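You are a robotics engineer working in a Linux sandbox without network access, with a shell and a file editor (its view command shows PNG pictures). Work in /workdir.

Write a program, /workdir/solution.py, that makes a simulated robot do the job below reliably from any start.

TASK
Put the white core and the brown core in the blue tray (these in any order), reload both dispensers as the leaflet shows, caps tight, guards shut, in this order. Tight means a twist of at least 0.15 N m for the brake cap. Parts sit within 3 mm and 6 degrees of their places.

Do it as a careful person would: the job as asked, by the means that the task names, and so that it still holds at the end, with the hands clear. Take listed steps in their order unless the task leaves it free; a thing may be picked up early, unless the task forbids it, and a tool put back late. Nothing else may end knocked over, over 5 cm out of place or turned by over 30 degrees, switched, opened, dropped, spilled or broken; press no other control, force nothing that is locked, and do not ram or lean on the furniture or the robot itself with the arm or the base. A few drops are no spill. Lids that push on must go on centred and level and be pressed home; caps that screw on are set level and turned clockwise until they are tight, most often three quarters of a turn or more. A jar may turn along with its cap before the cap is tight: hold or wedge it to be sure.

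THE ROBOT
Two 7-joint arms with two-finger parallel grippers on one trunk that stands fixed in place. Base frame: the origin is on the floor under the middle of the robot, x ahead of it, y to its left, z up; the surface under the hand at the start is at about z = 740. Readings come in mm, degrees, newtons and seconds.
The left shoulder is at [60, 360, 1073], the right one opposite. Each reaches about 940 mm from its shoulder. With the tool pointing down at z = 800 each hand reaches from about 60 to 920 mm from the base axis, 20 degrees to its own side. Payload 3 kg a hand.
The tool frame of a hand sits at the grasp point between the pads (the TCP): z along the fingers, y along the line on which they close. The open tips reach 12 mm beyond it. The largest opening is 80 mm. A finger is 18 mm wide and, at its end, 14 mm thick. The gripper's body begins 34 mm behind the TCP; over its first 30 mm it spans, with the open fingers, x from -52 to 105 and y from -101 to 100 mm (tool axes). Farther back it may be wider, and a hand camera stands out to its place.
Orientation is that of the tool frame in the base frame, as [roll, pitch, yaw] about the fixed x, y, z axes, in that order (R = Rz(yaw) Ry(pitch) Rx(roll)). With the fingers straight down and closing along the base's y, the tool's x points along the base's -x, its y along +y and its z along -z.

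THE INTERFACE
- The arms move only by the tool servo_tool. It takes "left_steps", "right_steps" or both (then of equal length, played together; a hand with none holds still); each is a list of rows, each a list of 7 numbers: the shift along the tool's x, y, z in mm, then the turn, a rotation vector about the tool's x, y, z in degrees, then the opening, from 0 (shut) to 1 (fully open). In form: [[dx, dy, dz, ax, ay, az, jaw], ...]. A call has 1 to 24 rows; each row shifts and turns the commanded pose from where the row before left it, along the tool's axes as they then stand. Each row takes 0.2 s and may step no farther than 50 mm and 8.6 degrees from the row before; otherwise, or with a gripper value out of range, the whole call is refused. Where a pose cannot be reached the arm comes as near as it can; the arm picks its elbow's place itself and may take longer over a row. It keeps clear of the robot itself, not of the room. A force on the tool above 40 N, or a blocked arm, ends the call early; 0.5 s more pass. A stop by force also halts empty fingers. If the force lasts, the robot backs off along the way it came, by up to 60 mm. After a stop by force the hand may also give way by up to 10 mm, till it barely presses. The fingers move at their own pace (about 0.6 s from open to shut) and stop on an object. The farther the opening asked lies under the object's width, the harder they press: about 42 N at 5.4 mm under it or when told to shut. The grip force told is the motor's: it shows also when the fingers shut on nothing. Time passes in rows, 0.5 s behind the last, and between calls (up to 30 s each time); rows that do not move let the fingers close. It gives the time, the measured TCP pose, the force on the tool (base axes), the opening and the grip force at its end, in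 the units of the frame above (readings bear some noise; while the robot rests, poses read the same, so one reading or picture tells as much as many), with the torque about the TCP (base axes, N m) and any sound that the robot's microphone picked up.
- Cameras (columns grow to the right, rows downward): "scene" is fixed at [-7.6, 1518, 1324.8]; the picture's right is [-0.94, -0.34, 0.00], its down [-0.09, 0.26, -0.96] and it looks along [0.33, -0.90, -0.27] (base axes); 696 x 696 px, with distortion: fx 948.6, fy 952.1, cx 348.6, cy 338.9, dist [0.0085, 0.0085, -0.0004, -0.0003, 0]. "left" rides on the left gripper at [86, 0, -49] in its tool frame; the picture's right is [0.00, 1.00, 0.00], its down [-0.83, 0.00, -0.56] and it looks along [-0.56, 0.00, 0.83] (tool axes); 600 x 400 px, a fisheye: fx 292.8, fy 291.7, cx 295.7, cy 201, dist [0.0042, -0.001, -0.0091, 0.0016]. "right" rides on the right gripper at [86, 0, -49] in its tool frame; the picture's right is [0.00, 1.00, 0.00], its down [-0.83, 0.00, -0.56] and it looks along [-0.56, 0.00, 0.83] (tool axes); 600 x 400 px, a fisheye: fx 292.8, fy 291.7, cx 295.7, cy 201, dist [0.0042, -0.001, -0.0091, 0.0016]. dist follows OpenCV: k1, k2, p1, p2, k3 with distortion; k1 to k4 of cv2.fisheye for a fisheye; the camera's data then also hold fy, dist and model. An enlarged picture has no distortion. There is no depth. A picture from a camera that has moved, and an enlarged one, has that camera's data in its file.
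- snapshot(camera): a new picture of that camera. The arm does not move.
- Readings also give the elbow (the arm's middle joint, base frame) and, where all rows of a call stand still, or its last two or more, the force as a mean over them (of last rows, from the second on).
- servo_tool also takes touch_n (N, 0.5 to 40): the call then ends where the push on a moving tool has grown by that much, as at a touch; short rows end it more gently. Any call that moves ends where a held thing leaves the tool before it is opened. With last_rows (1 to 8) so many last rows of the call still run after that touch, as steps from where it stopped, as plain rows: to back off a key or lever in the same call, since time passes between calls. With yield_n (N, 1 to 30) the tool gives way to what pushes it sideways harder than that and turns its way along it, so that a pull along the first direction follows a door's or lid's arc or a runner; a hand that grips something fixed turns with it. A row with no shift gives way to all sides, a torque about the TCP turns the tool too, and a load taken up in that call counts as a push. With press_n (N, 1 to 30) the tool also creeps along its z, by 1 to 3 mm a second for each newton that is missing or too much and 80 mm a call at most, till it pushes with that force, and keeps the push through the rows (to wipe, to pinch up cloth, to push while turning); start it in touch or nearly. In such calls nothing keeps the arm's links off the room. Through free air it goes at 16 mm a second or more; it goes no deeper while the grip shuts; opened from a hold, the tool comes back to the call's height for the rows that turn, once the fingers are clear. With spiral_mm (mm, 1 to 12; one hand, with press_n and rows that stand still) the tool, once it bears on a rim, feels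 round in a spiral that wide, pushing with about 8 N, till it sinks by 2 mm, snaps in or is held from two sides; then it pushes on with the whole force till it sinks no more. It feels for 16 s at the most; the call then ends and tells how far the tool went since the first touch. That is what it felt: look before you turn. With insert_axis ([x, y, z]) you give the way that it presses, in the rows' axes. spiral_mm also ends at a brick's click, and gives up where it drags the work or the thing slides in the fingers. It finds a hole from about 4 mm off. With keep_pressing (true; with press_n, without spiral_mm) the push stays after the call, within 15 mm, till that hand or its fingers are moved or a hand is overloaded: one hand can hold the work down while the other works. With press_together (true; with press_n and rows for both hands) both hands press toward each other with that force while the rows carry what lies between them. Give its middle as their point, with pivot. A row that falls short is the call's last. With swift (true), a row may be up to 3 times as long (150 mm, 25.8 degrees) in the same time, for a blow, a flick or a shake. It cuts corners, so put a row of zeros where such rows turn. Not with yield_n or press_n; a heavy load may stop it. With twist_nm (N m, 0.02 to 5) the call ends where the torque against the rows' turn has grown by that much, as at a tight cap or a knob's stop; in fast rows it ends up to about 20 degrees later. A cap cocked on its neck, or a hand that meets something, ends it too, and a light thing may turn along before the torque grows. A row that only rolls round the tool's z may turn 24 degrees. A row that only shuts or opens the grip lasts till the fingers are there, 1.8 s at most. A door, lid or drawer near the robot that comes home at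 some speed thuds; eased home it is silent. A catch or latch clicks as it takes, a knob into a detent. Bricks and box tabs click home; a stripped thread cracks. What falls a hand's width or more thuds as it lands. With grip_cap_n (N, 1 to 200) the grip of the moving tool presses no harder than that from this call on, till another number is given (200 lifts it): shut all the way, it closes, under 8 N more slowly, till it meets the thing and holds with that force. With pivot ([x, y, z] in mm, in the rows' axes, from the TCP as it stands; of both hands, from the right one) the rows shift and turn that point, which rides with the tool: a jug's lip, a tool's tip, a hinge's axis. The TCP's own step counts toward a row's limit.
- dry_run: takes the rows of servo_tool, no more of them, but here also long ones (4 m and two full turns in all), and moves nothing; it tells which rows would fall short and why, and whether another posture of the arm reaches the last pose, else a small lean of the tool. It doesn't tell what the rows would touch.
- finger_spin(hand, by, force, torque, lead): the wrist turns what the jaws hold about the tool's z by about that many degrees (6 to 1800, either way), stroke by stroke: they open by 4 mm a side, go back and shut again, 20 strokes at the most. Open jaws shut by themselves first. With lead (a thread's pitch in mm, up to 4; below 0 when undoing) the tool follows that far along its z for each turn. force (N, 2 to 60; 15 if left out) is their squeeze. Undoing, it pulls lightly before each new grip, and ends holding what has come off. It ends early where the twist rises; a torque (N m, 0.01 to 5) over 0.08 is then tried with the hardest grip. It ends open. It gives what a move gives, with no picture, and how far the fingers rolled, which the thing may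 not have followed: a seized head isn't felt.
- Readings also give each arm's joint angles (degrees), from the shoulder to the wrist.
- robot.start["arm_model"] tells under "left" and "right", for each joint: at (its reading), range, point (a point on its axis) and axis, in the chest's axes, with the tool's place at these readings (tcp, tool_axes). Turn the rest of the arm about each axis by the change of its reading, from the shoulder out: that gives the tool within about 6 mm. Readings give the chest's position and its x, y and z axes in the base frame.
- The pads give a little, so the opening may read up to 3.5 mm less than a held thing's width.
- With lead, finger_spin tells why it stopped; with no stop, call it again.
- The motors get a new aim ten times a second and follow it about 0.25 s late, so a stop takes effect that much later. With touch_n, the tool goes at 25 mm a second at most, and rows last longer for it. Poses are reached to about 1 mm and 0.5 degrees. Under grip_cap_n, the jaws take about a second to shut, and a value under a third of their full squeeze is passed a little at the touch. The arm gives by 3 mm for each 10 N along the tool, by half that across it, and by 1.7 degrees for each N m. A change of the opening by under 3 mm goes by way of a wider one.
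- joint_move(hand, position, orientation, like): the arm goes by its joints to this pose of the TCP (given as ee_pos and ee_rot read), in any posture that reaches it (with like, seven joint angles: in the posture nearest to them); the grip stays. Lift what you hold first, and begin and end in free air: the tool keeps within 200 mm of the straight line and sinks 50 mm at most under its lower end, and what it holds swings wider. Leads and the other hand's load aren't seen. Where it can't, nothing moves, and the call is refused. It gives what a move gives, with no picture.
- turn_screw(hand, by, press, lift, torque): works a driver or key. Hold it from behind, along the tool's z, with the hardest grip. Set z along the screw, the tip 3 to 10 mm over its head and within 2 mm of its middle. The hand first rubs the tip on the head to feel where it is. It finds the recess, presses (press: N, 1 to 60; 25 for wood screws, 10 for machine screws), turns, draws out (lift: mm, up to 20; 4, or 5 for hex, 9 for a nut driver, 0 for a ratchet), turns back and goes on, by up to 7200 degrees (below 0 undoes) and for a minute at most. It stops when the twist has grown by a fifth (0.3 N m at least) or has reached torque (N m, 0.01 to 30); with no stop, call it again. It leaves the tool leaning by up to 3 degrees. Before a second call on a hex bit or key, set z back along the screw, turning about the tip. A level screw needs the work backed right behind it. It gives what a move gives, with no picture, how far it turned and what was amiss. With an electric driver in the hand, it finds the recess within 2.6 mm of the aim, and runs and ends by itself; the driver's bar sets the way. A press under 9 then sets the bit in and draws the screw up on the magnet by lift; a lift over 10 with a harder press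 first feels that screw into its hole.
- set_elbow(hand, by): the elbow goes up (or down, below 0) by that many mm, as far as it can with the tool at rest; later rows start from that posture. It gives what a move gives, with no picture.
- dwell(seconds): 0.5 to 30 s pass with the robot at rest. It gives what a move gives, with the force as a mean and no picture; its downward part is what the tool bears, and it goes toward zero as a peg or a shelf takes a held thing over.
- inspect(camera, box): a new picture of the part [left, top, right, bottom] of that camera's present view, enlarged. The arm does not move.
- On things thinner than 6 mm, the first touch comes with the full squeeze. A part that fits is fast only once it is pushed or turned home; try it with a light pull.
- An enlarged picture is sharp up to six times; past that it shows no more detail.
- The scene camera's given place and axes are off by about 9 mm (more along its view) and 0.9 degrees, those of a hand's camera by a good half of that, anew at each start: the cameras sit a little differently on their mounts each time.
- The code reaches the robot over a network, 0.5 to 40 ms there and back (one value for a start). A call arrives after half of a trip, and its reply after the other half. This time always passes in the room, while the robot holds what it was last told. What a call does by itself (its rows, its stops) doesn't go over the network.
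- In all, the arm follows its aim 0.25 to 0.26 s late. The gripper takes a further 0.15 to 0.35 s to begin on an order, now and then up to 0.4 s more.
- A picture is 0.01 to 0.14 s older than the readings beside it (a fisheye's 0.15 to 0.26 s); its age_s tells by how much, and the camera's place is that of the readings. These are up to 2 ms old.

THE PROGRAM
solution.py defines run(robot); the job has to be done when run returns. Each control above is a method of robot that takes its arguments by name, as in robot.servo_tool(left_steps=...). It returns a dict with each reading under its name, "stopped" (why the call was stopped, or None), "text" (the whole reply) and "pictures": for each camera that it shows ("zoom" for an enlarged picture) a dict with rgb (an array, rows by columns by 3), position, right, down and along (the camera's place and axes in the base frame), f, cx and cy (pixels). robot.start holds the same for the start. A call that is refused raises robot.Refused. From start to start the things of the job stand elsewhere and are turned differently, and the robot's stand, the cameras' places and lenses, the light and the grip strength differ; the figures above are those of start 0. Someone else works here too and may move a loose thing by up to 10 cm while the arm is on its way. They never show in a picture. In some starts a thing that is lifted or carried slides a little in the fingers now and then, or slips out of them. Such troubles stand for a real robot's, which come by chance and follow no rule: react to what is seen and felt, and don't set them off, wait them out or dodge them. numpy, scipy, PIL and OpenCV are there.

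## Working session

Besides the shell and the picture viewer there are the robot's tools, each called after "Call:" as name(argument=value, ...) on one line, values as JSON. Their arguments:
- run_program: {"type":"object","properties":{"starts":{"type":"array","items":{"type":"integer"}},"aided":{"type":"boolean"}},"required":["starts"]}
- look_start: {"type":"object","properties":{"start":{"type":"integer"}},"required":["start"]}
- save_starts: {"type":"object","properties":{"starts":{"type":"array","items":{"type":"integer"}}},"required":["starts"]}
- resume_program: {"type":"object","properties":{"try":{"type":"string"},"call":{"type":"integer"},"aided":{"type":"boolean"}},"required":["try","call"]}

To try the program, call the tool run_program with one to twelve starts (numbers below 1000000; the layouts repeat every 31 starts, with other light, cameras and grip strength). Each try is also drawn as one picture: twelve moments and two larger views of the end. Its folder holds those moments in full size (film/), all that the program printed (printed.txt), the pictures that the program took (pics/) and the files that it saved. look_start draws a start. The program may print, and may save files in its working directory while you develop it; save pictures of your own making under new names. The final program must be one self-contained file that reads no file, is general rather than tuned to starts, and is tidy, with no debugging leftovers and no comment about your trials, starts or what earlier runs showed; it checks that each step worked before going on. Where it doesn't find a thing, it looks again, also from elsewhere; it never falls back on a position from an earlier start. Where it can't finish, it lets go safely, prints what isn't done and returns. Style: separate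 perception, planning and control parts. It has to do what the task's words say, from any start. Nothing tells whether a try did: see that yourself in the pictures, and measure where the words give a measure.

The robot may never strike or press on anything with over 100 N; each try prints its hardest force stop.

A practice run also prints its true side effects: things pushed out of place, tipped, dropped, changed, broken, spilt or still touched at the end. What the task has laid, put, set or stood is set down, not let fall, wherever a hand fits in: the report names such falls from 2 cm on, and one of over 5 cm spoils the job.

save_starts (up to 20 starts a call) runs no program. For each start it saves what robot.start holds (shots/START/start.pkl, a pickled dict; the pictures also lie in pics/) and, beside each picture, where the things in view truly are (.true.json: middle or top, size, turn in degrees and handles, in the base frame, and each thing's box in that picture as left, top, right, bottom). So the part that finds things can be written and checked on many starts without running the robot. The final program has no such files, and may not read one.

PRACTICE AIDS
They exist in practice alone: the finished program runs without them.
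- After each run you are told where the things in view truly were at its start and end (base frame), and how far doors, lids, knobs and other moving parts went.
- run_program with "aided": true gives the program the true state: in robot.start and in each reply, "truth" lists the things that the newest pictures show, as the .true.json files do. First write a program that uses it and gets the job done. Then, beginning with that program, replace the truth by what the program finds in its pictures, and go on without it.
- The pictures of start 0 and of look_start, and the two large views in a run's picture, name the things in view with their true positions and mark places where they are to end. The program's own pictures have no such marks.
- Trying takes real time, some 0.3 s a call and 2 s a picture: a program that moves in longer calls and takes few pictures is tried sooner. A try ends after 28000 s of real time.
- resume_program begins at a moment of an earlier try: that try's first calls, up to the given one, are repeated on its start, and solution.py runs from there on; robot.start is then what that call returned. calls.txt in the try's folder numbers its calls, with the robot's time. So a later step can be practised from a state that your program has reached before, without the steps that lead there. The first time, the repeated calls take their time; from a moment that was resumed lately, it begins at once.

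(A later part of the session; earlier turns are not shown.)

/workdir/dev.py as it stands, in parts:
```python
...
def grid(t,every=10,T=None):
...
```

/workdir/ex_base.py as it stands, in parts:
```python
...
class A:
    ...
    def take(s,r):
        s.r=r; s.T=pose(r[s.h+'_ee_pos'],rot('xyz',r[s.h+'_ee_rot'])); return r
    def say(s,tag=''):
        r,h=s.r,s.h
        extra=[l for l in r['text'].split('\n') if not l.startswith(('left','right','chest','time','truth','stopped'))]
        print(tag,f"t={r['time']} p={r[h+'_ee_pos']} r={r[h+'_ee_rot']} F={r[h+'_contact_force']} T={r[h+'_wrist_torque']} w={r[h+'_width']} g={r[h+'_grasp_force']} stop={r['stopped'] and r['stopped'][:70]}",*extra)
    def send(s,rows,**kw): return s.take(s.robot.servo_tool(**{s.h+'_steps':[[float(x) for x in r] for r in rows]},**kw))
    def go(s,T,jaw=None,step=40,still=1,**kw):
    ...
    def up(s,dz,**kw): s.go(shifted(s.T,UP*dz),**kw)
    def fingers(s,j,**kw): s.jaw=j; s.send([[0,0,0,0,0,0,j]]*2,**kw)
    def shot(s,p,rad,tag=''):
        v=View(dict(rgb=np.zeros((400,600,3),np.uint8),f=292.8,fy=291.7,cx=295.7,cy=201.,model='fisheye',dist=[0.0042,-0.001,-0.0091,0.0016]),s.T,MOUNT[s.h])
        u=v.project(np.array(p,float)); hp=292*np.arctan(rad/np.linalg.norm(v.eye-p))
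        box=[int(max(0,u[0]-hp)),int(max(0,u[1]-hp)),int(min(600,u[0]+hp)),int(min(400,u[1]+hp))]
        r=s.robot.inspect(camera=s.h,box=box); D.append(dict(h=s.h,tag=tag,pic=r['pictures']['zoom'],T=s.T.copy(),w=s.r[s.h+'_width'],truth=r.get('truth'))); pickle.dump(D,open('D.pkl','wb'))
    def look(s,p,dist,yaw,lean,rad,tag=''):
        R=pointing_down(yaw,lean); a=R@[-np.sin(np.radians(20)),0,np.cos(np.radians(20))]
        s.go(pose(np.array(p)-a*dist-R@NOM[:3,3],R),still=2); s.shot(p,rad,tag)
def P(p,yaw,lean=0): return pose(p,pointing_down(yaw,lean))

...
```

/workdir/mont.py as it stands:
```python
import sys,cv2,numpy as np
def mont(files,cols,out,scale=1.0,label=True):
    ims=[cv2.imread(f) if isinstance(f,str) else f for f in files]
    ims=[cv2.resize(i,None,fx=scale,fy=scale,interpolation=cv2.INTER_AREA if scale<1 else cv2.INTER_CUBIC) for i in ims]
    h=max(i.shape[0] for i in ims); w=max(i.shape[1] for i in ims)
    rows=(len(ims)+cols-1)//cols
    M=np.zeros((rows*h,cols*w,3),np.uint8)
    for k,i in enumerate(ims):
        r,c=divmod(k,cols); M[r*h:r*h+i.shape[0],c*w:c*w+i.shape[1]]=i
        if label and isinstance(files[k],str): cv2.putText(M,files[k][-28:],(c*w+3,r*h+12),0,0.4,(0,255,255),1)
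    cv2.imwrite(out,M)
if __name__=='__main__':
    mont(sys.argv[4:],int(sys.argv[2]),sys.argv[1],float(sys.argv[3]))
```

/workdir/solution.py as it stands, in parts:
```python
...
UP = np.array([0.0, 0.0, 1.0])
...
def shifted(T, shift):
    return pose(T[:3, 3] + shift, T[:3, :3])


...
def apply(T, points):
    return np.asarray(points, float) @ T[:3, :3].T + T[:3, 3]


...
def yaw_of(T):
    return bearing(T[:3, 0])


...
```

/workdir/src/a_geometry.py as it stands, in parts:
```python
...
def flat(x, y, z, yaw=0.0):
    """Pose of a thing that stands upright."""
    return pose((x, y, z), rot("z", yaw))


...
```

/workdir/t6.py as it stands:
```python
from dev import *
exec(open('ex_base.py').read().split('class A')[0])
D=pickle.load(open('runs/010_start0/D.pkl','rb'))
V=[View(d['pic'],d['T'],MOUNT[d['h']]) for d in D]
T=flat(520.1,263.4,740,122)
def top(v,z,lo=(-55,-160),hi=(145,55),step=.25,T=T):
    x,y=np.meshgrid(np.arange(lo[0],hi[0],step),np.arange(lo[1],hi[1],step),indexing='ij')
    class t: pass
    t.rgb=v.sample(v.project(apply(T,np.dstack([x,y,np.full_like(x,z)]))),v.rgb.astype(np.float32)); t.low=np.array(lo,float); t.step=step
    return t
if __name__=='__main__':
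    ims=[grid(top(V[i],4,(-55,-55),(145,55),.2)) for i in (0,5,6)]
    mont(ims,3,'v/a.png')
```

View /workdir/v/a.png

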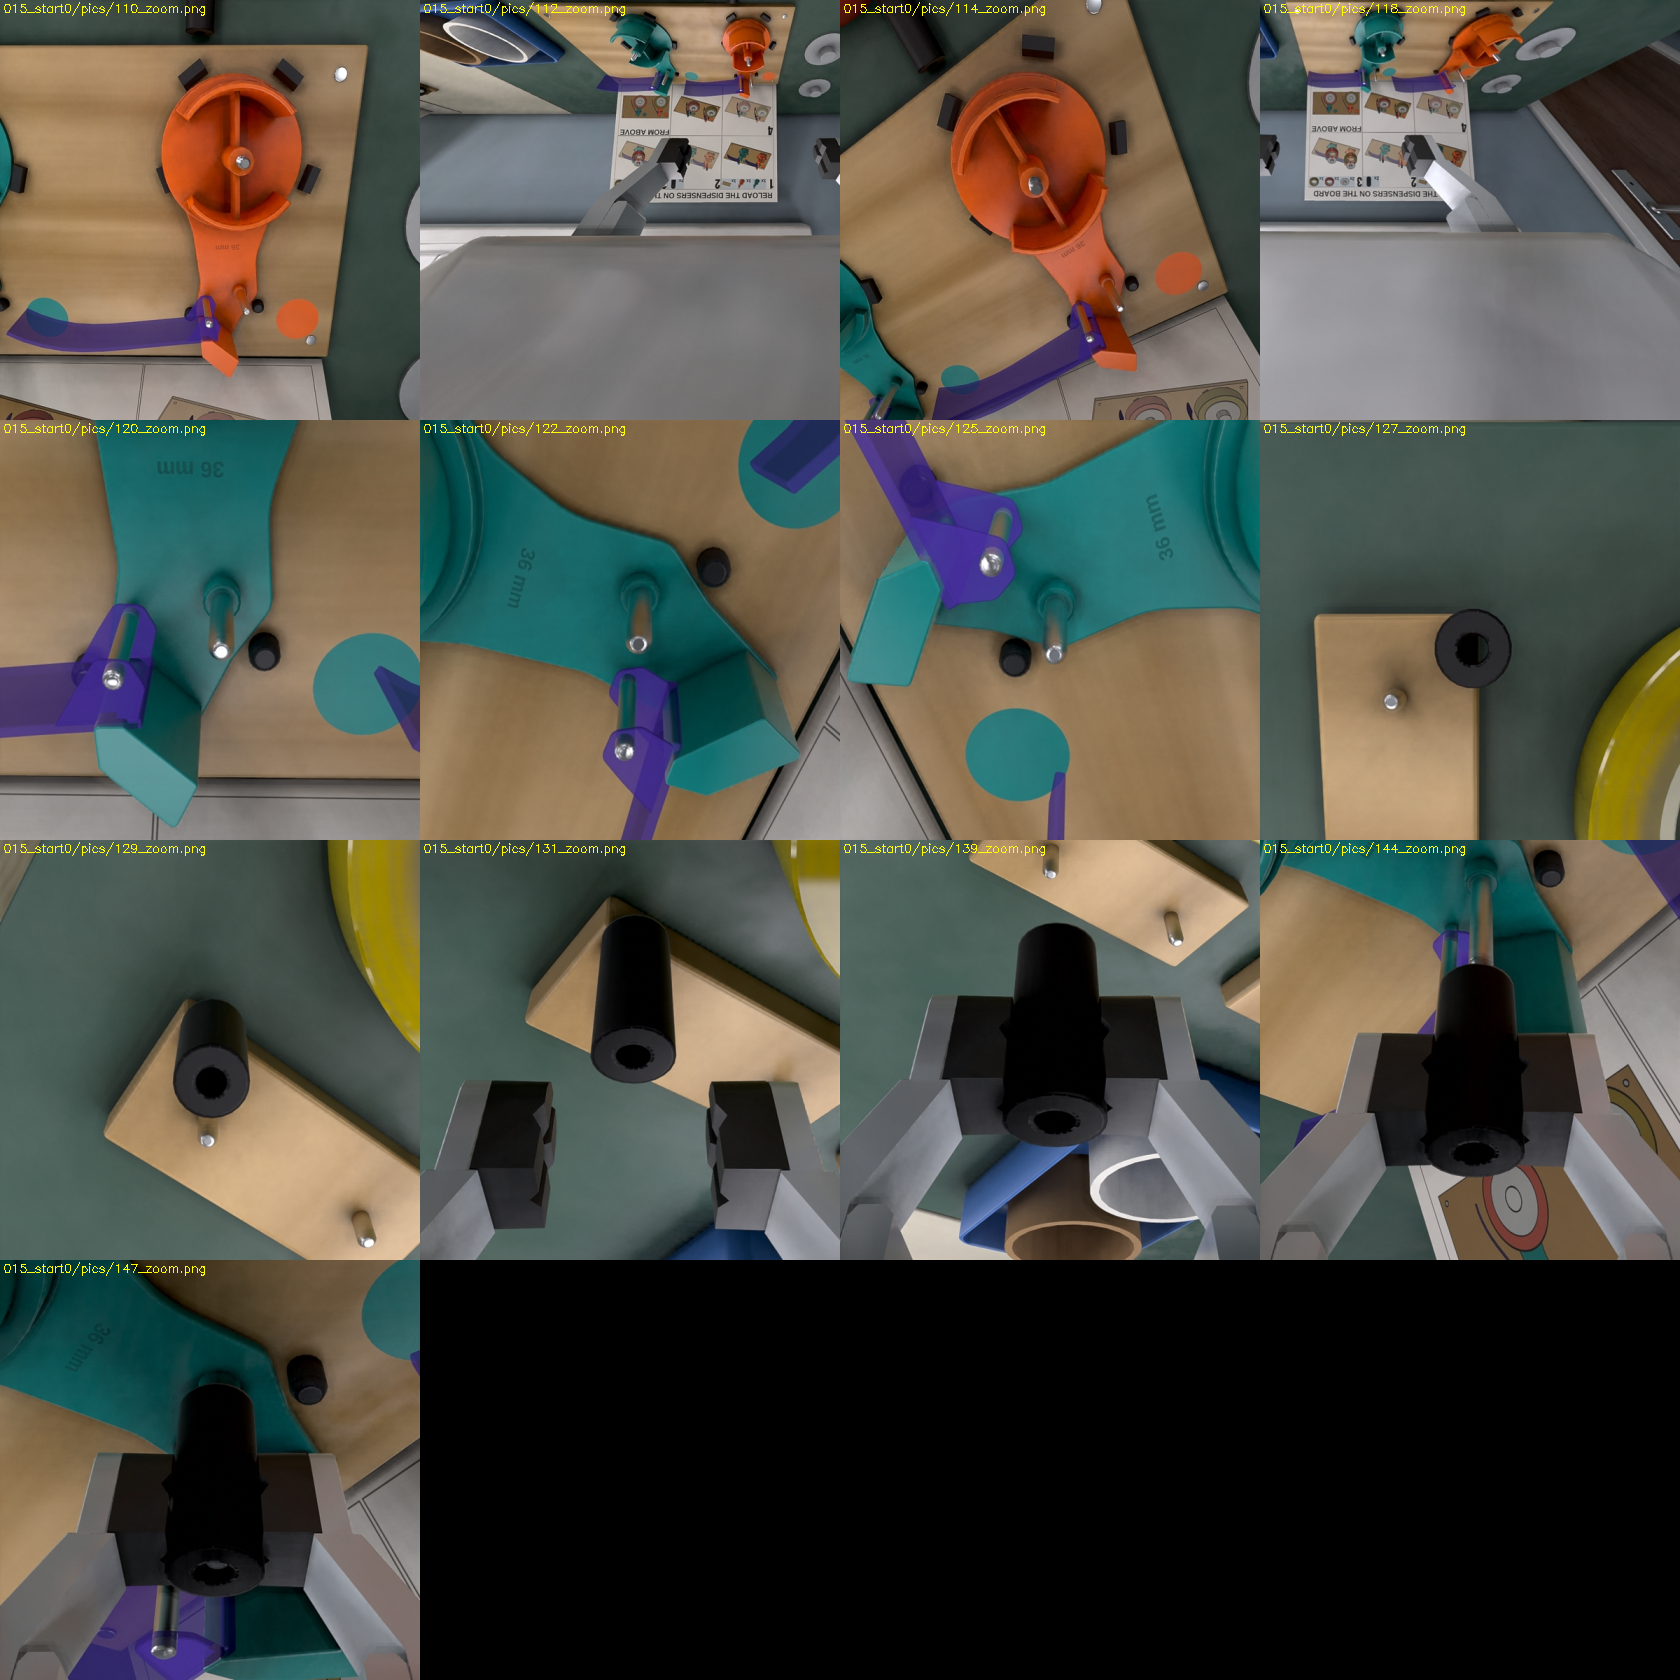

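Call:
resume_program(try="015_start0", call=117, aided=true)

```text
start 0: the program ran to its end; ended at 234 s after 42 calls; force stops 0; side effects: brake cap is still touched; picture: runs/016_start0/film.png
truly, at the start (base frame, mm): white core middle [520.0, 263.0, 770.0], turned -128.0 degrees; scrap tray top [644.0, -443.0, 744.0], turned -86.0 degrees; brown core middle [441.0, -454.0, 770.0], turned -81.0 degrees; orange hand dispenser middle [496.0, 302.0, 770.0], turned 32.0 degrees; pressure roller middle [562.0, 32.0, 748.0], turned 88.0 degrees; yellow refill roll middle [504.0, -150.0, 757.0], turned 90.0 degrees; teal hand dispenser middle [434.0, -409.0, 770.0], turned 9.0 degrees; pressure roller middle [459.0, -239.0, 772.0], turned -68.0 degrees; red refill roll middle [485.0, 11.0, 757.0], turned -81.0 degrees; brake cap middle [823.0, 240.0, 751.0], turned 174.0 degrees; brake cap middle [684.0, 218.0, 751.0], turned 122.0 degrees; teal hand dispenser guard middle [506.0, -345.0, 770.0], turned to 70.0 degrees (shut 14.0, open 70.0); blue tray middle [644.0, -443.0, 755.0], turned -86.0 degrees; orange hand dispenser guard middle [539.0, 389.0, 770.0], turned to 70.0 degrees (shut 14.0, open 70.0); leaflet middle [890.0, -83.0, 873.0], turned -90.0 degrees
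truly, at the end (base frame, mm): white core middle [641.0, -394.0, 762.0], turned -66.0 degrees; scrap tray top [644.0, -443.0, 744.0], turned -86.0 degrees; brown core middle [648.0, -491.0, 762.0], turned 49.0 degrees; orange hand dispenser middle [693.0, 55.0, 786.0], turned -88.0 degrees; pressure roller middle [562.0, 32.0, 748.0], turned 88.0 degrees; yellow refill roll middle [504.0, -150.0, 757.0], turned 90.0 degrees; teal hand dispenser middle [688.0, -135.0, 783.0], turned -90.0 degrees; pressure roller middle [729.0, -131.0, 782.0], turned -69.0 degrees; red refill roll middle [643.0, -135.0, 781.0], turned -81.0 degrees; brake cap middle [823.0, 240.0, 751.0], turned 174.0 degrees; brake cap middle [643.0, -134.0, 813.0], turned 102.0 degrees; teal hand dispenser guard middle [748.0, -216.0, 782.0], turned to 79.4 degrees (shut 14.0, open 70.0); orange hand dispenser guard middle [754.0, -24.0, 790.0], turned to 76.4 degrees (shut 14.0, open 70.0); leaflet middle [890.0, -83.0, 873.0], turned -90.0 degrees; blue tray middle [644.0, -443.0, 755.0], turned -86.0 degrees
truly, parts that move: teal hand dispenser guard turns from 14 (shut) to 70 (open) degrees: 70 at the start, 70 to 79.4 on the way, 79.4 at the end; orange hand dispenser guard turns from 14 (shut) to 70 (open) degrees: 70 at the start, 70 to 76.4 on the way, 76.4 at the end; light switch rocker turns from -7 (shut) to 7 (open) degrees: 7 at the start, 7 to 7 on the way, 7 at the end
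fine [1.1, 0.71, 1.06, 0.28]
grip roll t=198.3 p=[485.4, 60.9, 767.1] r=[-179.9, 0.2, 179.7] F=[0.4, -0.5, 0.6] T=[-0.01, -0.01, 0.04] w=22.4 g=42.1 stop=None
held t=200.1 p=[485.8, 59.7, 855.9] r=[179.9, 0.2, 179.6] F=[0.8, -0.1, -2.3] T=[0.09, 0.02, 0.02] w=22.4 g=41.7 stop=None
fine [0.39]
down t=207.1 p=[644.3, -87.9, 791.1] r=[-179.9, 0.1, -179.8] F=[-0.8, 0.7, -0.4] T=[-0.01, -0.08, -0.04] w=22.4 g=41.6 stop=None
[ 1.1  -1.85 -1.1 ]
fine [1.8, 0.6]
grip cap t=224.2 p=[684.7, 216.7, 757.0] r=[179.9, -0.2, -179.9] F=[-0.9, 0.5, 0.7] T=[0.01, -0.01, 0.01] w=29.3 g=41.6 stop=None
fine [1.1, 0.35]
STOP t=233.5 p=[643.5, -134.6, 819.0] r=[179.9, -0.1, 160.3] F=[0.8, -1.0, 0.1] T=[-0.02, 0.09, 0.02] w=29.3 g=41.6 stop=stopped in row 11 (left hand): the force on the tool changed by as muc
down t=233.5 p=[643.5, -134.6, 819.0] r=[179.9, -0.1, 160.3] F=[0.8, -1.0, 0.1] T=[-0.02, 0.09, 0.02] w=29.3 g=41.6 stop=stopped in row 11 (left hand): the force on the tool changed by as muc
[  0.3   -0.05 -10.7 ]
```

```bash
cd /workdir; python3 mont.py v/a.png 4 0.7 $(ls runs/016_start0/pics/*zoom.png); tail -2 runs/016_start0/calls.txt; cat > ex.py <<'E'
def run(robot):
    L,R=A(robot,'left'),A(robot,'right')
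    tot=0
    for stroke in range(4):
        for k in range(6):
            r=L.send([[0,0,0,0,0,10,0]]*3+[[0,0,0,0,0,0,0]]*2,press_n=4,twist_nm=.25); tot+=30
            print(tot,r['left_ee_pos'],r['left_ee_rot'][2],r['left_contact_force'],r['left_wrist_torque'],r['stopped'],[l for l in r['text'].split('\n') if 'sound' in l or 'heard' in l])
            if r['stopped']: break
        if r['stopped']: break
        L.fingers(.5); L.send([[0,0,0,0,0,-20,.5]]*9); L.fingers(0)
    L.shot(L.T[:3,3]-UP*15,70,'tight')
E
cat src/*.py ex_base.py ex.py > solution.py
```

```text
158 233.5 s servo_tool
159 233.5 s inspect
```

View /workdir/v/a.png

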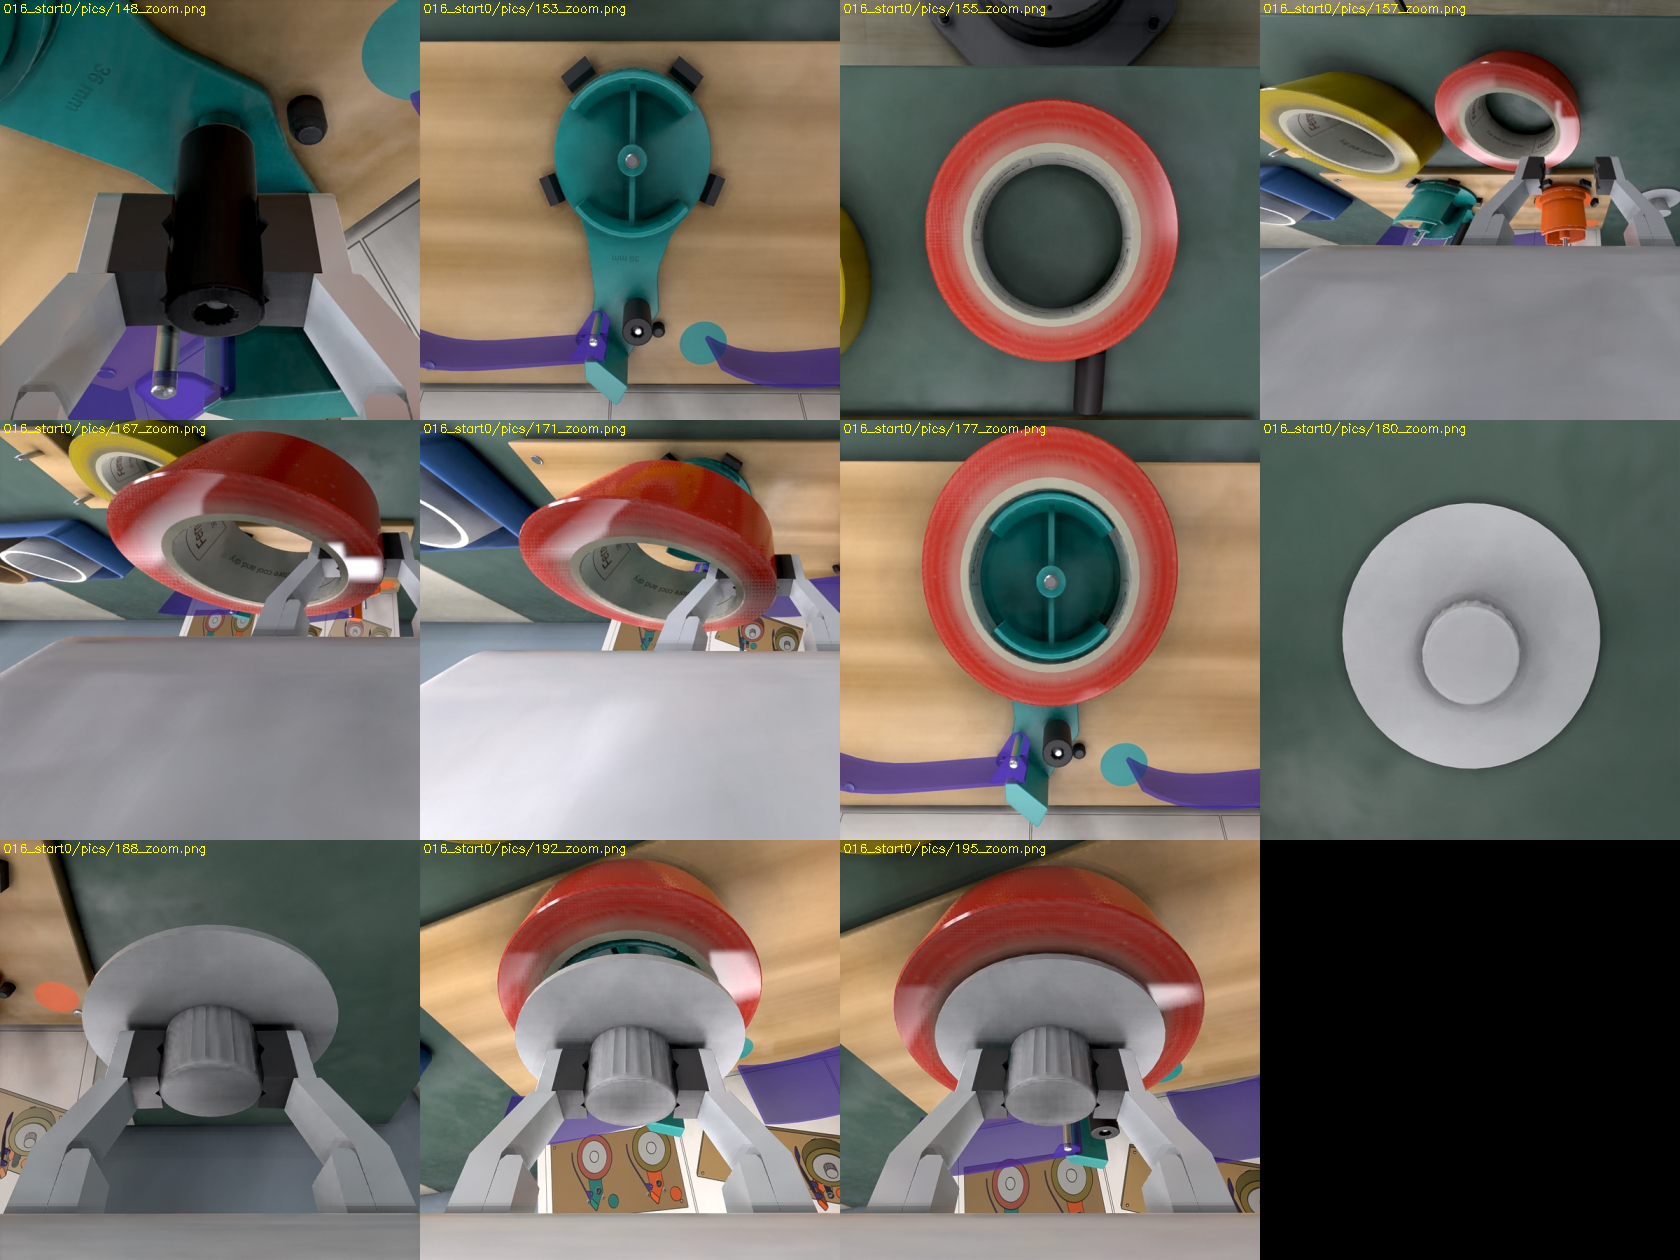

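Call:
resume_program(try="016_start0", call=159, aided=true)

```text
start 0: the program ran to its end; ended at 291 s after 37 calls; force stops 0; side effects: brake cap is still touched; picture: runs/017_start0/film.png
truly, at the start (base frame, mm): white core middle [520.0, 263.0, 770.0], turned -128.0 degrees; scrap tray top [644.0, -443.0, 744.0], turned -86.0 degrees; brown core middle [441.0, -454.0, 770.0], turned -81.0 degrees; orange hand dispenser middle [496.0, 302.0, 770.0], turned 32.0 degrees; pressure roller middle [562.0, 32.0, 748.0], turned 88.0 degrees; yellow refill roll middle [504.0, -150.0, 757.0], turned 90.0 degrees; teal hand dispenser middle [434.0, -409.0, 770.0], turned 9.0 degrees; pressure roller middle [459.0, -239.0, 772.0], turned -68.0 degrees; red refill roll middle [485.0, 11.0, 757.0], turned -81.0 degrees; brake cap middle [823.0, 240.0, 751.0], turned 174.0 degrees; brake cap middle [684.0, 218.0, 751.0], turned 122.0 degrees; teal hand dispenser guard middle [506.0, -345.0, 770.0], turned to 70.0 degrees (shut 14.0, open 70.0); blue tray middle [644.0, -443.0, 755.0], turned -86.0 degrees; orange hand dispenser guard middle [539.0, 389.0, 770.0], turned to 70.0 degrees (shut 14.0, open 70.0); leaflet middle [890.0, -83.0, 873.0], turned -90.0 degrees
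truly, at the end (base frame, mm): white core middle [641.0, -394.0, 762.0], turned -66.0 degrees; scrap tray top [644.0, -443.0, 744.0], turned -86.0 degrees; brown core middle [648.0, -491.0, 762.0], turned 49.0 degrees; orange hand dispenser middle [693.0, 55.0, 786.0], turned -88.0 degrees; pressure roller middle [562.0, 32.0, 748.0], turned 88.0 degrees; yellow refill roll middle [504.0, -150.0, 757.0], turned 90.0 degrees; teal hand dispenser middle [689.0, -135.0, 782.0], turned -90.0 degrees; pressure roller middle [731.0, -130.0, 781.0], turned -71.0 degrees; red refill roll middle [644.0, -135.0, 781.0], turned -80.0 degrees; brake cap middle [823.0, 240.0, 751.0], turned 174.0 degrees; brake cap middle [644.0, -135.0, 813.0], turned 37.0 degrees; teal hand dispenser guard middle [751.0, -215.0, 782.0], turned to 79.5 degrees (shut 14.0, open 70.0); orange hand dispenser guard middle [754.0, -24.0, 790.0], turned to 76.4 degrees (shut 14.0, open 70.0); leaflet middle [890.0, -83.0, 873.0], turned -90.0 degrees; blue tray middle [644.0, -443.0, 755.0], turned -86.0 degrees
truly, parts that move: teal hand dispenser guard turns from 14 (shut) to 70 (open) degrees: 70 at the start, 70 to 79.5 on the way, 79.5 at the end; orange hand dispenser guard turns from 14 (shut) to 70 (open) degrees: 70 at the start, 70 to 76.4 on the way, 76.4 at the end; light switch rocker turns from -7 (shut) to 7 (open) degrees: 7 at the start, 7 to 7 on the way, 7 at the end
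30 [643.2, -135.1, 819.0] 130.0 [-1.4, 1.4, 3.8] [0.03, 0.03, 0.0] None []
60 [642.8, -135.2, 818.8] 99.8 [-1.1, 0.0, 4.2] [0.0, 0.06, 0.0] None []
90 [643.3, -135.5, 818.7] 69.8 [-1.6, 0.8, 3.8] [0.03, 0.04, 0.02] None []
120 [642.8, -135.2, 818.7] 39.8 [-1.9, 0.3, 2.8] [0.0, 0.0, 0.0] None []
150 [643.0, -135.0, 818.6] 9.8 [-1.9, 1.5, 3.4] [0.04, 0.0, -0.01] None []
180 [643.2, -134.8, 818.6] -20.0 [-1.6, 1.8, 3.1] [0.01, 0.03, -0.02] None []
210 [643.1, -134.9, 817.3] 130.3 [-0.3, 0.2, 2.8] [0.01, -0.01, -0.04] None []
240 [643.1, -135.0, 817.2] 100.2 [-0.6, 1.0, 4.9] [0.0, 0.03, -0.01] None []
270 [643.0, -135.0, 817.1] 70.0 [0.2, 0.1, 5.3] [0.01, 0.05, -0.03] None []
300 [643.2, -135.1, 817.1] 40.0 [0.1, 0.5, 2.5] [0.04, 0.03, -0.01] None []
330 [643.1, -135.0, 817.0] 9.9 [-0.3, 0.5, 2.9] [0.0, 0.01, -0.04] None []
360 [643.1, -135.1, 816.9] -19.7 [0.8, -0.2, 3.5] [0.03, -0.01, 0.04] None []
390 [643.3, -134.7, 817.3] 130.3 [-0.7, 0.2, 3.5] [-0.02, -0.03, 0.0] None []
420 [643.3, -134.7, 817.2] 100.1 [-0.8, 1.2, 6.0] [0.0, 0.03, 0.06] None []
450 [643.3, -134.7, 817.2] 70.3 [0.5, -0.1, 4.7] [0.02, 0.01, 0.0] None []
480 [643.2, -134.7, 817.1] 40.1 [-0.1, -0.4, 3.4] [-0.04, 0.17, -0.03] None []
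510 [643.3, -134.7, 817.0] 10.2 [-0.8, 0.1, 3.9] [-0.03, -0.02, -0.03] None []
540 [643.1, -134.7, 816.9] -19.9 [-0.3, 0.6, 3.7] [0.02, -0.02, -0.03] None []
570 [643.7, -134.5, 817.1] 130.3 [-1.0, 0.7, 4.6] [0.02, 0.04, 0.0] None []
600 [643.7, -134.6, 817.1] 100.1 [-0.3, -0.1, 3.4] [-0.03, 0.01, -0.03] None []
630 [643.7, -134.6, 817.0] 70.0 [-0.6, -0.8, 3.5] [-0.03, -0.03, 0.01] None []
660 [643.7, -134.6, 816.9] 40.1 [0.6, 0.5, 3.7] [-0.01, 0.04, 0.01] None []
690 [643.7, -134.6, 816.8] 10.0 [0.1, 0.3, 3.9] [-0.03, 0.0, 0.0] None []
720 [643.4, -134.4, 816.6] -20.0 [-1.2, 0.5, 4.6] [0.02, 0.03, 0.0] None []
```

```bash
cd /workdir; tail -2 runs/017_start0/calls.txt; cat > ex.py <<'E'
def run(robot):
    L,R=A(robot,'left'),A(robot,'right')
    L.say('start')
    for k in range(3):
        r=L.take(robot.finger_spin(hand='left',by=1080,force=20,torque=0.22,lead=1.0)); L.say('spin')
        print([ (t['centre'],t.get('foot_top_z'),t['yaw']) for t in robot.snapshot(camera='left')['truth'] if 'cap' in t['name']])
        if r['stopped']: print(r['stopped']); break
    L.jaw=.5
    L.shot(L.T[:3,3]-UP*15,70,'tight')
E
cat src/*.py ex_base.py ex.py > solution.py
```

```text
195 290.8 s servo_tool
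196 290.8 s inspect
```

Call:
resume_program(try="017_start0", call=196, aided=true)

```text
start 0: the program ran to its end; ended at 386 s after 5 calls; force stops 0; side effects: none; picture: runs/018_start0/film.png
truly, at the start (base frame, mm): white core middle [520.0, 263.0, 770.0], turned -128.0 degrees; scrap tray top [644.0, -443.0, 744.0], turned -86.0 degrees; brown core middle [441.0, -454.0, 770.0], turned -81.0 degrees; orange hand dispenser middle [496.0, 302.0, 770.0], turned 32.0 degrees; pressure roller middle [562.0, 32.0, 748.0], turned 88.0 degrees; yellow refill roll middle [504.0, -150.0, 757.0], turned 90.0 degrees; teal hand dispenser middle [434.0, -409.0, 770.0], turned 9.0 degrees; pressure roller middle [459.0, -239.0, 772.0], turned -68.0 degrees; red refill roll middle [485.0, 11.0, 757.0], turned -81.0 degrees; brake cap middle [823.0, 240.0, 751.0], turned 174.0 degrees; brake cap middle [684.0, 218.0, 751.0], turned 122.0 degrees; teal hand dispenser guard middle [506.0, -345.0, 770.0], turned to 70.0 degrees (shut 14.0, open 70.0); blue tray middle [644.0, -443.0, 755.0], turned -86.0 degrees; orange hand dispenser guard middle [539.0, 389.0, 770.0], turned to 70.0 degrees (shut 14.0, open 70.0); leaflet middle [890.0, -83.0, 873.0], turned -90.0 degrees
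truly, at the end (base frame, mm): white core middle [641.0, -394.0, 762.0], turned -66.0 degrees; scrap tray top [644.0, -443.0, 744.0], turned -86.0 degrees; brown core middle [648.0, -491.0, 762.0], turned 49.0 degrees; orange hand dispenser middle [693.0, 55.0, 786.0], turned -88.0 degrees; pressure roller middle [562.0, 32.0, 748.0], turned 88.0 degrees; yellow refill roll middle [504.0, -150.0, 757.0], turned 90.0 degrees; teal hand dispenser middle [688.0, -134.0, 782.0], turned -89.0 degrees; pressure roller middle [730.0, -129.0, 781.0], turned -71.0 degrees; red refill roll middle [642.0, -134.0, 781.0], turned -80.0 degrees; brake cap middle [823.0, 240.0, 751.0], turned 174.0 degrees; brake cap middle [643.0, -134.0, 810.0], turned 84.0 degrees; teal hand dispenser guard middle [750.0, -214.0, 782.0], turned to 79.7 degrees (shut 14.0, open 70.0); orange hand dispenser guard middle [754.0, -24.0, 790.0], turned to 76.4 degrees (shut 14.0, open 70.0); leaflet middle [890.0, -83.0, 873.0], turned -90.0 degrees; blue tray middle [644.0, -443.0, 755.0], turned -86.0 degrees
truly, parts that move: teal hand dispenser guard turns from 14 (shut) to 70 (open) degrees: 70 at the start, 70 to 79.7 on the way, 79.7 at the end; orange hand dispenser guard turns from 14 (shut) to 70 (open) degrees: 70 at the start, 70 to 76.4 on the way, 76.4 at the end
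start t=290.8 p=[643.8, -135.0, 817.2] r=[180.0, 0.4, 160.6] F=[-0.8, -0.4, 4.0] T=[0.03, 0.03, 0.0] w=29.8 g=42.5 stop=None 1.27 times; it has an f, cx and cy of its own
spin t=359.2 p=[643.3, -133.9, 815.1] r=[179.7, 0.2, -19.9] F=[-0.3, 0.4, -0.1] T=[0.0, -0.03, -0.01] w=46.3 g=0.1 stop=None fingers rolled: 1080.0 strokes: 7
[([823.0, 240.0, 751.0], [740.0, 763.0], 174.0), ([643.0, -134.0, 811.0], [799.0, 822.0], -122.0)]
spin t=385.9 p=[642.5, -133.5, 814.9] r=[179.9, 0.7, 36.0] F=[-0.4, -0.1, 0.0] T=[0.0, -0.01, 0.03] w=44.8 g=0.1 stop=the twist at the wrist rose to the torque asked for fingers rolled: 182.0 strokes: 3
[([823.0, 240.0, 751.0], [740.0, 763.0], 174.0), ([643.0, -134.0, 810.0], [799.0, 822.0], 84.0)]
the twist at the wrist rose to the torque asked for
```

```bash
cd /workdir; tail -2 runs/018_start0/calls.txt; cat > ex.py <<'E'
def run(robot):
    L,R=A(robot,'left'),A(robot,'right')
    L.jaw=.55
    L.go(P([643.2,-134.3,815],-80)); L.fingers(0)
    def tq(n=3):
        return np.round([L.send([[0,0,0,0,0,0,0]]*4)['left_wrist_torque'][2] for _ in range(n)],2)
    print('rest',tq(8),[robot.dwell(seconds=2)['left_wrist_torque'][2] for _ in range(6)])
    tot=0
    for k in range(22):
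        r=L.send([[0,0,0,0,0,1,0]]*3); tot+=3
        a=tq(); print(tot,r['left_ee_rot'][2],r['left_wrist_torque'][2],a,r['left_contact_force'],[l for l in r['text'].split('\n') if 'sound' in l or 'heard' in l])
        if abs(a.mean())>1.0: break
    L.shot(L.T[:3,3]-UP*15,70,'tight')
E
cat src/*.py ex_base.py ex.py > solution.py
```

```text
200 386.0 s snapshot
201 386.0 s inspect
```

Call:
resume_program(try="018_start0", call=201, aided=true)

```text
start 0: the program ran to its end; ended at 531 s after 105 calls; force stops 0; side effects: brake cap is still touched; picture: runs/019_start0/film.png
truly, at the start (base frame, mm): white core middle [520.0, 263.0, 770.0], turned -128.0 degrees; scrap tray top [644.0, -443.0, 744.0], turned -86.0 degrees; brown core middle [441.0, -454.0, 770.0], turned -81.0 degrees; orange hand dispenser middle [496.0, 302.0, 770.0], turned 32.0 degrees; pressure roller middle [562.0, 32.0, 748.0], turned 88.0 degrees; yellow refill roll middle [504.0, -150.0, 757.0], turned 90.0 degrees; teal hand dispenser middle [434.0, -409.0, 770.0], turned 9.0 degrees; pressure roller middle [459.0, -239.0, 772.0], turned -68.0 degrees; red refill roll middle [485.0, 11.0, 757.0], turned -81.0 degrees; brake cap middle [823.0, 240.0, 751.0], turned 174.0 degrees; brake cap middle [684.0, 218.0, 751.0], turned 122.0 degrees; teal hand dispenser guard middle [506.0, -345.0, 770.0], turned to 70.0 degrees (shut 14.0, open 70.0); blue tray middle [644.0, -443.0, 755.0], turned -86.0 degrees; orange hand dispenser guard middle [539.0, 389.0, 770.0], turned to 70.0 degrees (shut 14.0, open 70.0); leaflet middle [890.0, -83.0, 873.0], turned -90.0 degrees
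truly, at the end (base frame, mm): white core middle [641.0, -394.0, 762.0], turned -66.0 degrees; scrap tray top [644.0, -443.0, 744.0], turned -86.0 degrees; brown core middle [648.0, -491.0, 762.0], turned 49.0 degrees; orange hand dispenser middle [693.0, 55.0, 786.0], turned -88.0 degrees; pressure roller middle [562.0, 32.0, 748.0], turned 88.0 degrees; yellow refill roll middle [504.0, -150.0, 757.0], turned 90.0 degrees; teal hand dispenser middle [689.0, -135.0, 783.0], turned -91.0 degrees; pressure roller middle [730.0, -131.0, 782.0], turned -72.0 degrees; red refill roll middle [643.0, -134.0, 782.0], turned -82.0 degrees; brake cap middle [823.0, 240.0, 751.0], turned 174.0 degrees; brake cap middle [644.0, -134.0, 811.0], turned 73.0 degrees; teal hand dispenser guard middle [748.0, -217.0, 782.0], turned to 79.6 degrees (shut 14.0, open 70.0); orange hand dispenser guard middle [754.0, -24.0, 790.0], turned to 76.4 degrees (shut 14.0, open 70.0); leaflet middle [890.0, -83.0, 873.0], turned -90.0 degrees; blue tray middle [644.0, -443.0, 755.0], turned -86.0 degrees
truly, parts that move: teal hand dispenser guard turns from 14 (shut) to 70 (open) degrees: 70 at the start, 70 to 79.7 on the way, 79.6 at the end; orange hand dispenser guard turns from 14 (shut) to 70 (open) degrees: 70 at the start, 70 to 76.4 on the way, 76.4 at the end
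rest [-0.03 -0.12 -0.04 -0.04 -0.04  0.01 -0.05 -0.1 ] [0.01, -0.09, -0.03, -0.08, 0.01, -0.05]
3 97.6 0.52 [0.42 0.39 0.39] [-0.2, -0.7, 0.2] []
6 95.0 0.69 [0.61 0.6  0.58] [-2.8, 0.0, 0.2] []
9 92.3 0.78 [0.68 0.66 0.64] [0.4, 0.5, 0.3] []
12 89.2 0.88 [0.74 0.66 0.57] [-1.1, -0.3, 0.1] []
15 86.3 0.82 [0.7  0.65 0.62] [-1.4, -1.3, 0.6] []
18 82.9 0.69 [0.57 0.51 0.47] [-1.1, -5.2, -0.2] []
21 79.9 0.59 [0.53 0.46 0.45] [-1.7, -2.4, 1.3] []
24 76.7 0.51 [0.37 0.36 0.35] [-0.9, -2.6, 0.6] []
27 73.4 0.49 [0.39 0.33 0.31] [-3.5, -2.4, 0.6] []
30 70.4 0.36 [0.31 0.28 0.24] [-1.4, -3.3, 0.5] []
33 67.6 0.31 [0.27 0.2  0.25] [-4.2, -0.3, 1.0] []
36 64.1 0.24 [0.15 0.14 0.1 ] [-2.6, -0.8, 1.3] []
39 61.3 0.28 [0.26 0.22 0.15] [-1.5, 0.8, 0.6] []
42 58.9 0.7 [0.56 0.56 0.51] [2.1, 0.8, 0.2] []
45 56.0 0.76 [0.64 0.62 0.58] [-0.4, 0.7, 1.0] []
48 53.1 0.73 [0.66 0.59 0.57] [-5.0, -0.6, 0.3] []
51 49.9 0.6 [0.55 0.48 0.46] [-4.0, 0.0, 0.2] []
54 46.9 0.51 [0.43 0.46 0.4 ] [-3.7, -0.7, -0.4] []
57 43.8 0.55 [0.47 0.37 0.38] [-0.1, -0.1, -0.3] []
60 40.3 0.36 [0.3  0.26 0.24] [-0.8, -0.2, -0.7] []
63 37.7 0.37 [0.29 0.23 0.19] [1.9, 1.8, -1.3] []
66 34.4 0.29 [0.22 0.15 0.16] [0.5, -0.6, -0.6] []
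```

```bash
cd /workdir; cat > t8.py <<'E'
from t6 import *
T=flat(520.36,263.17,740,122.35)
ims=[grid(top(V[i],z,(55,-160),(140,0),.2,T)) for i,z in ((0,49.5),(0,12),(1,49.5),(1,12),(2,49.5),(2,12))]
mont(ims,2,'v/a.png')
E
python3 t8.py
```

```text
(no output)
```

View /workdir/v/a.png

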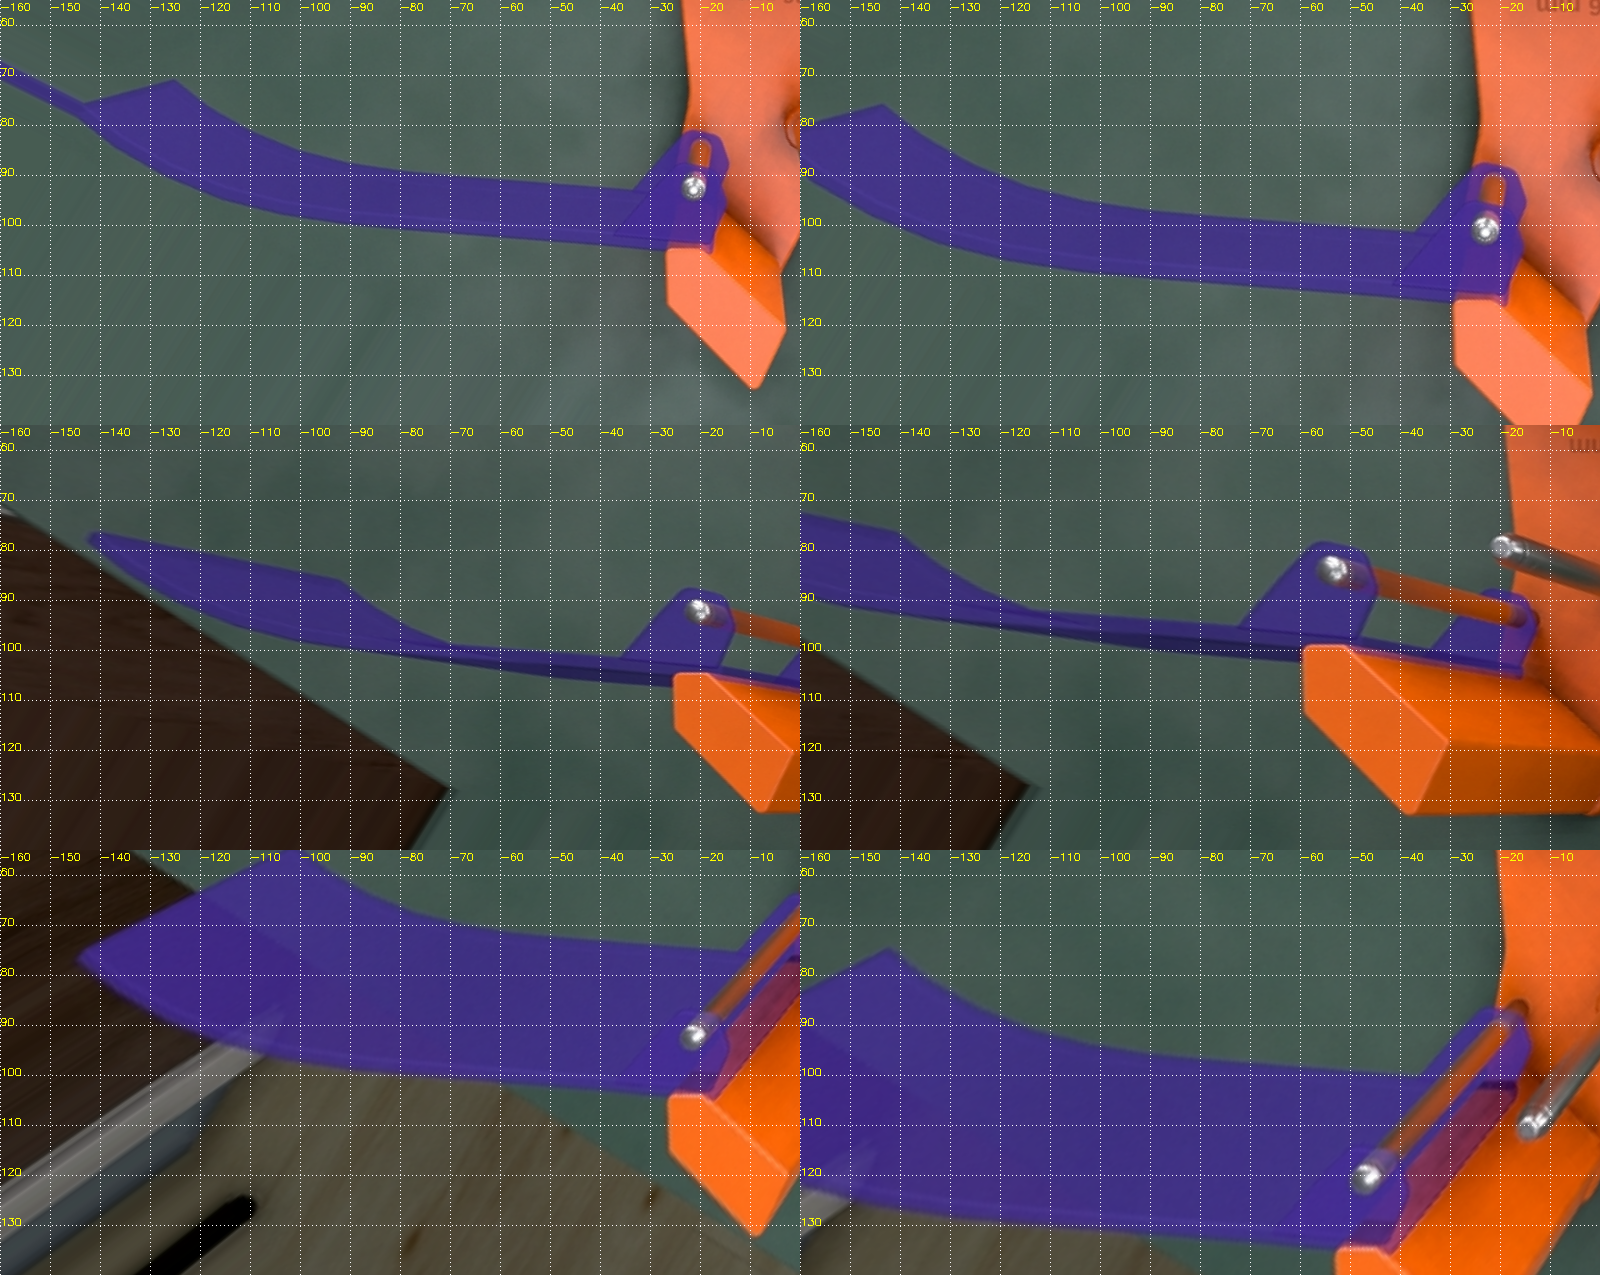

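```bash
cd /workdir; cat > ex.py <<'E'
def run(robot):
    L,R=A(robot,'left'),A(robot,'right')
    L.jaw=.55; L.up(90); L.go(P([450,400,1000],-30))
    H=flat(643.2,-134.55,752.2,0)
    def G(a,z=44.5): 
        F=H@flat(92,-21.2,0,a-70); return P(apply(F,[18,-59.5,z]),yaw_of(F)-4)
    R.go(shifted(G(90),UP*70),jaw=0); R.go(G(90),touch_n=4); R.say('down')
    for a in list(range(84,24,-10))+list(range(24,4,-2)):
        R.go(G(a),touch_n=6,still=2); r=R.r
        print(a,r['right_contact_force'],[l for l in r['text'].split('\n') if 'sound' in l or 'heard' in l],[t['now'] for t in r.get('truth',[]) if 'teal hand dispenser guard' in t['name']])
        if r['stopped']: break
    R.go(G(a+8)); R.up(80)
    R.look(apply(H,[40,-20,30]),260,0,10,120,'shut')
    R.go(P([450,-400,1000],0))
    c=np.array([562,32,748.5])
    L.look(c,170,0,20,45,'lying'); L.look(c,170,-70,0,45,'lying'); L.look(c,170,-150,0,45,'lying')
E
cat src/*.py ex_base.py ex.py > solution.py
```

```text
(no output)
```

Call:
resume_program(try="018_start0", call=201, aided=true)

```text
start 0: the program ran to its end; ended at 434 s after 31 calls; force stops 0; side effects: none; picture: runs/020_start0/film.png
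truly, at the start (base frame, mm): white core middle [520.0, 263.0, 770.0], turned -128.0 degrees; scrap tray top [644.0, -443.0, 744.0], turned -86.0 degrees; brown core middle [441.0, -454.0, 770.0], turned -81.0 degrees; orange hand dispenser middle [496.0, 302.0, 770.0], turned 32.0 degrees; pressure roller middle [562.0, 32.0, 748.0], turned 88.0 degrees; yellow refill roll middle [504.0, -150.0, 757.0], turned 90.0 degrees; teal hand dispenser middle [434.0, -409.0, 770.0], turned 9.0 degrees; pressure roller middle [459.0, -239.0, 772.0], turned -68.0 degrees; red refill roll middle [485.0, 11.0, 757.0], turned -81.0 degrees; brake cap middle [823.0, 240.0, 751.0], turned 174.0 degrees; brake cap middle [684.0, 218.0, 751.0], turned 122.0 degrees; teal hand dispenser guard middle [506.0, -345.0, 770.0], turned to 70.0 degrees (shut 14.0, open 70.0); blue tray middle [644.0, -443.0, 755.0], turned -86.0 degrees; orange hand dispenser guard middle [539.0, 389.0, 770.0], turned to 70.0 degrees (shut 14.0, open 70.0); leaflet middle [890.0, -83.0, 873.0], turned -90.0 degrees
truly, at the end (base frame, mm): white core middle [641.0, -394.0, 762.0], turned -66.0 degrees; scrap tray top [644.0, -443.0, 744.0], turned -86.0 degrees; brown core middle [648.0, -491.0, 762.0], turned 49.0 degrees; orange hand dispenser middle [693.0, 55.0, 786.0], turned -88.0 degrees; pressure roller middle [562.0, 32.0, 748.0], turned 88.0 degrees; yellow refill roll middle [504.0, -150.0, 757.0], turned 90.0 degrees; teal hand dispenser middle [688.0, -134.0, 782.0], turned -89.0 degrees; pressure roller middle [730.0, -129.0, 781.0], turned -71.0 degrees; red refill roll middle [642.0, -134.0, 781.0], turned -80.0 degrees; brake cap middle [823.0, 240.0, 751.0], turned 174.0 degrees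; brake cap middle [643.0, -134.0, 810.0], turned 84.0 degrees; orange hand dispenser guard middle [754.0, -24.0, 790.0], turned to 76.4 degrees (shut 14.0, open 70.0); teal hand dispenser guard middle [683.0, -186.0, 782.0], turned to 7.5 degrees (shut 14.0, open 70.0); blue tray middle [644.0, -443.0, 755.0], turned -86.0 degrees; leaflet middle [890.0, -83.0, 873.0], turned -90.0 degrees
truly, parts that move: teal hand dispenser guard turns from 14 (shut) to 70 (open) degrees: 70 at the start, 7.5 to 79.7 on the way, 7.5 at the end; orange hand dispenser guard turns from 14 (shut) to 70 (open) degrees: 70 at the start, 70 to 76.4 on the way, 76.4 at the end
down t=398.1 p=[772.4, -206.7, 797.1] r=[-180.0, 0.1, -163.9] F=[-0.1, -0.2, 0.2] T=[-0.02, -0.02, 0.01] w=0.0 g=32.2 stop=None
84 [0.0, -0.5, 0.4] [] [79.7]
74 [0.3, 0.0, 0.0] [] [73.5]
64 [-0.4, 0.0, -0.7] [] [65.4]
54 [0.4, 1.1, 0.9] [] [53.5]
44 [1.2, -0.7, 0.0] [] [44.1]
34 [0.8, -0.2, 0.7] [] [34.8]
24 [-0.3, 0.5, -0.4] [] [25.2]
22 [-0.2, -0.1, -0.1] [] [23.1]
20 [-0.2, -0.7, 0.5] [] [19.9]
18 [0.1, -0.5, 0.5] [] [19.7]
16 [-0.5, 0.1, 0.3] [] [18.2]
14 [0.3, -1.1, -0.1] ['heard: thud'] [14.1]
12 [-0.5, -0.4, -0.1] [] [13.4]
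10 [0.8, -0.5, 0.0] [] [11.9]
8 [0.5, -0.5, 0.9] [] [9.2]
6 [0.2, -0.3, -0.7] [] [7.5]
```

```bash
cd /workdir; python3 mont.py v/a.png 4 0.7 $(ls runs/020_start0/pics/*zoom.png | tail -4); tail -2 runs/020_start0/calls.txt
```

```text
231 434.1 s servo_tool
232 434.1 s inspect
```

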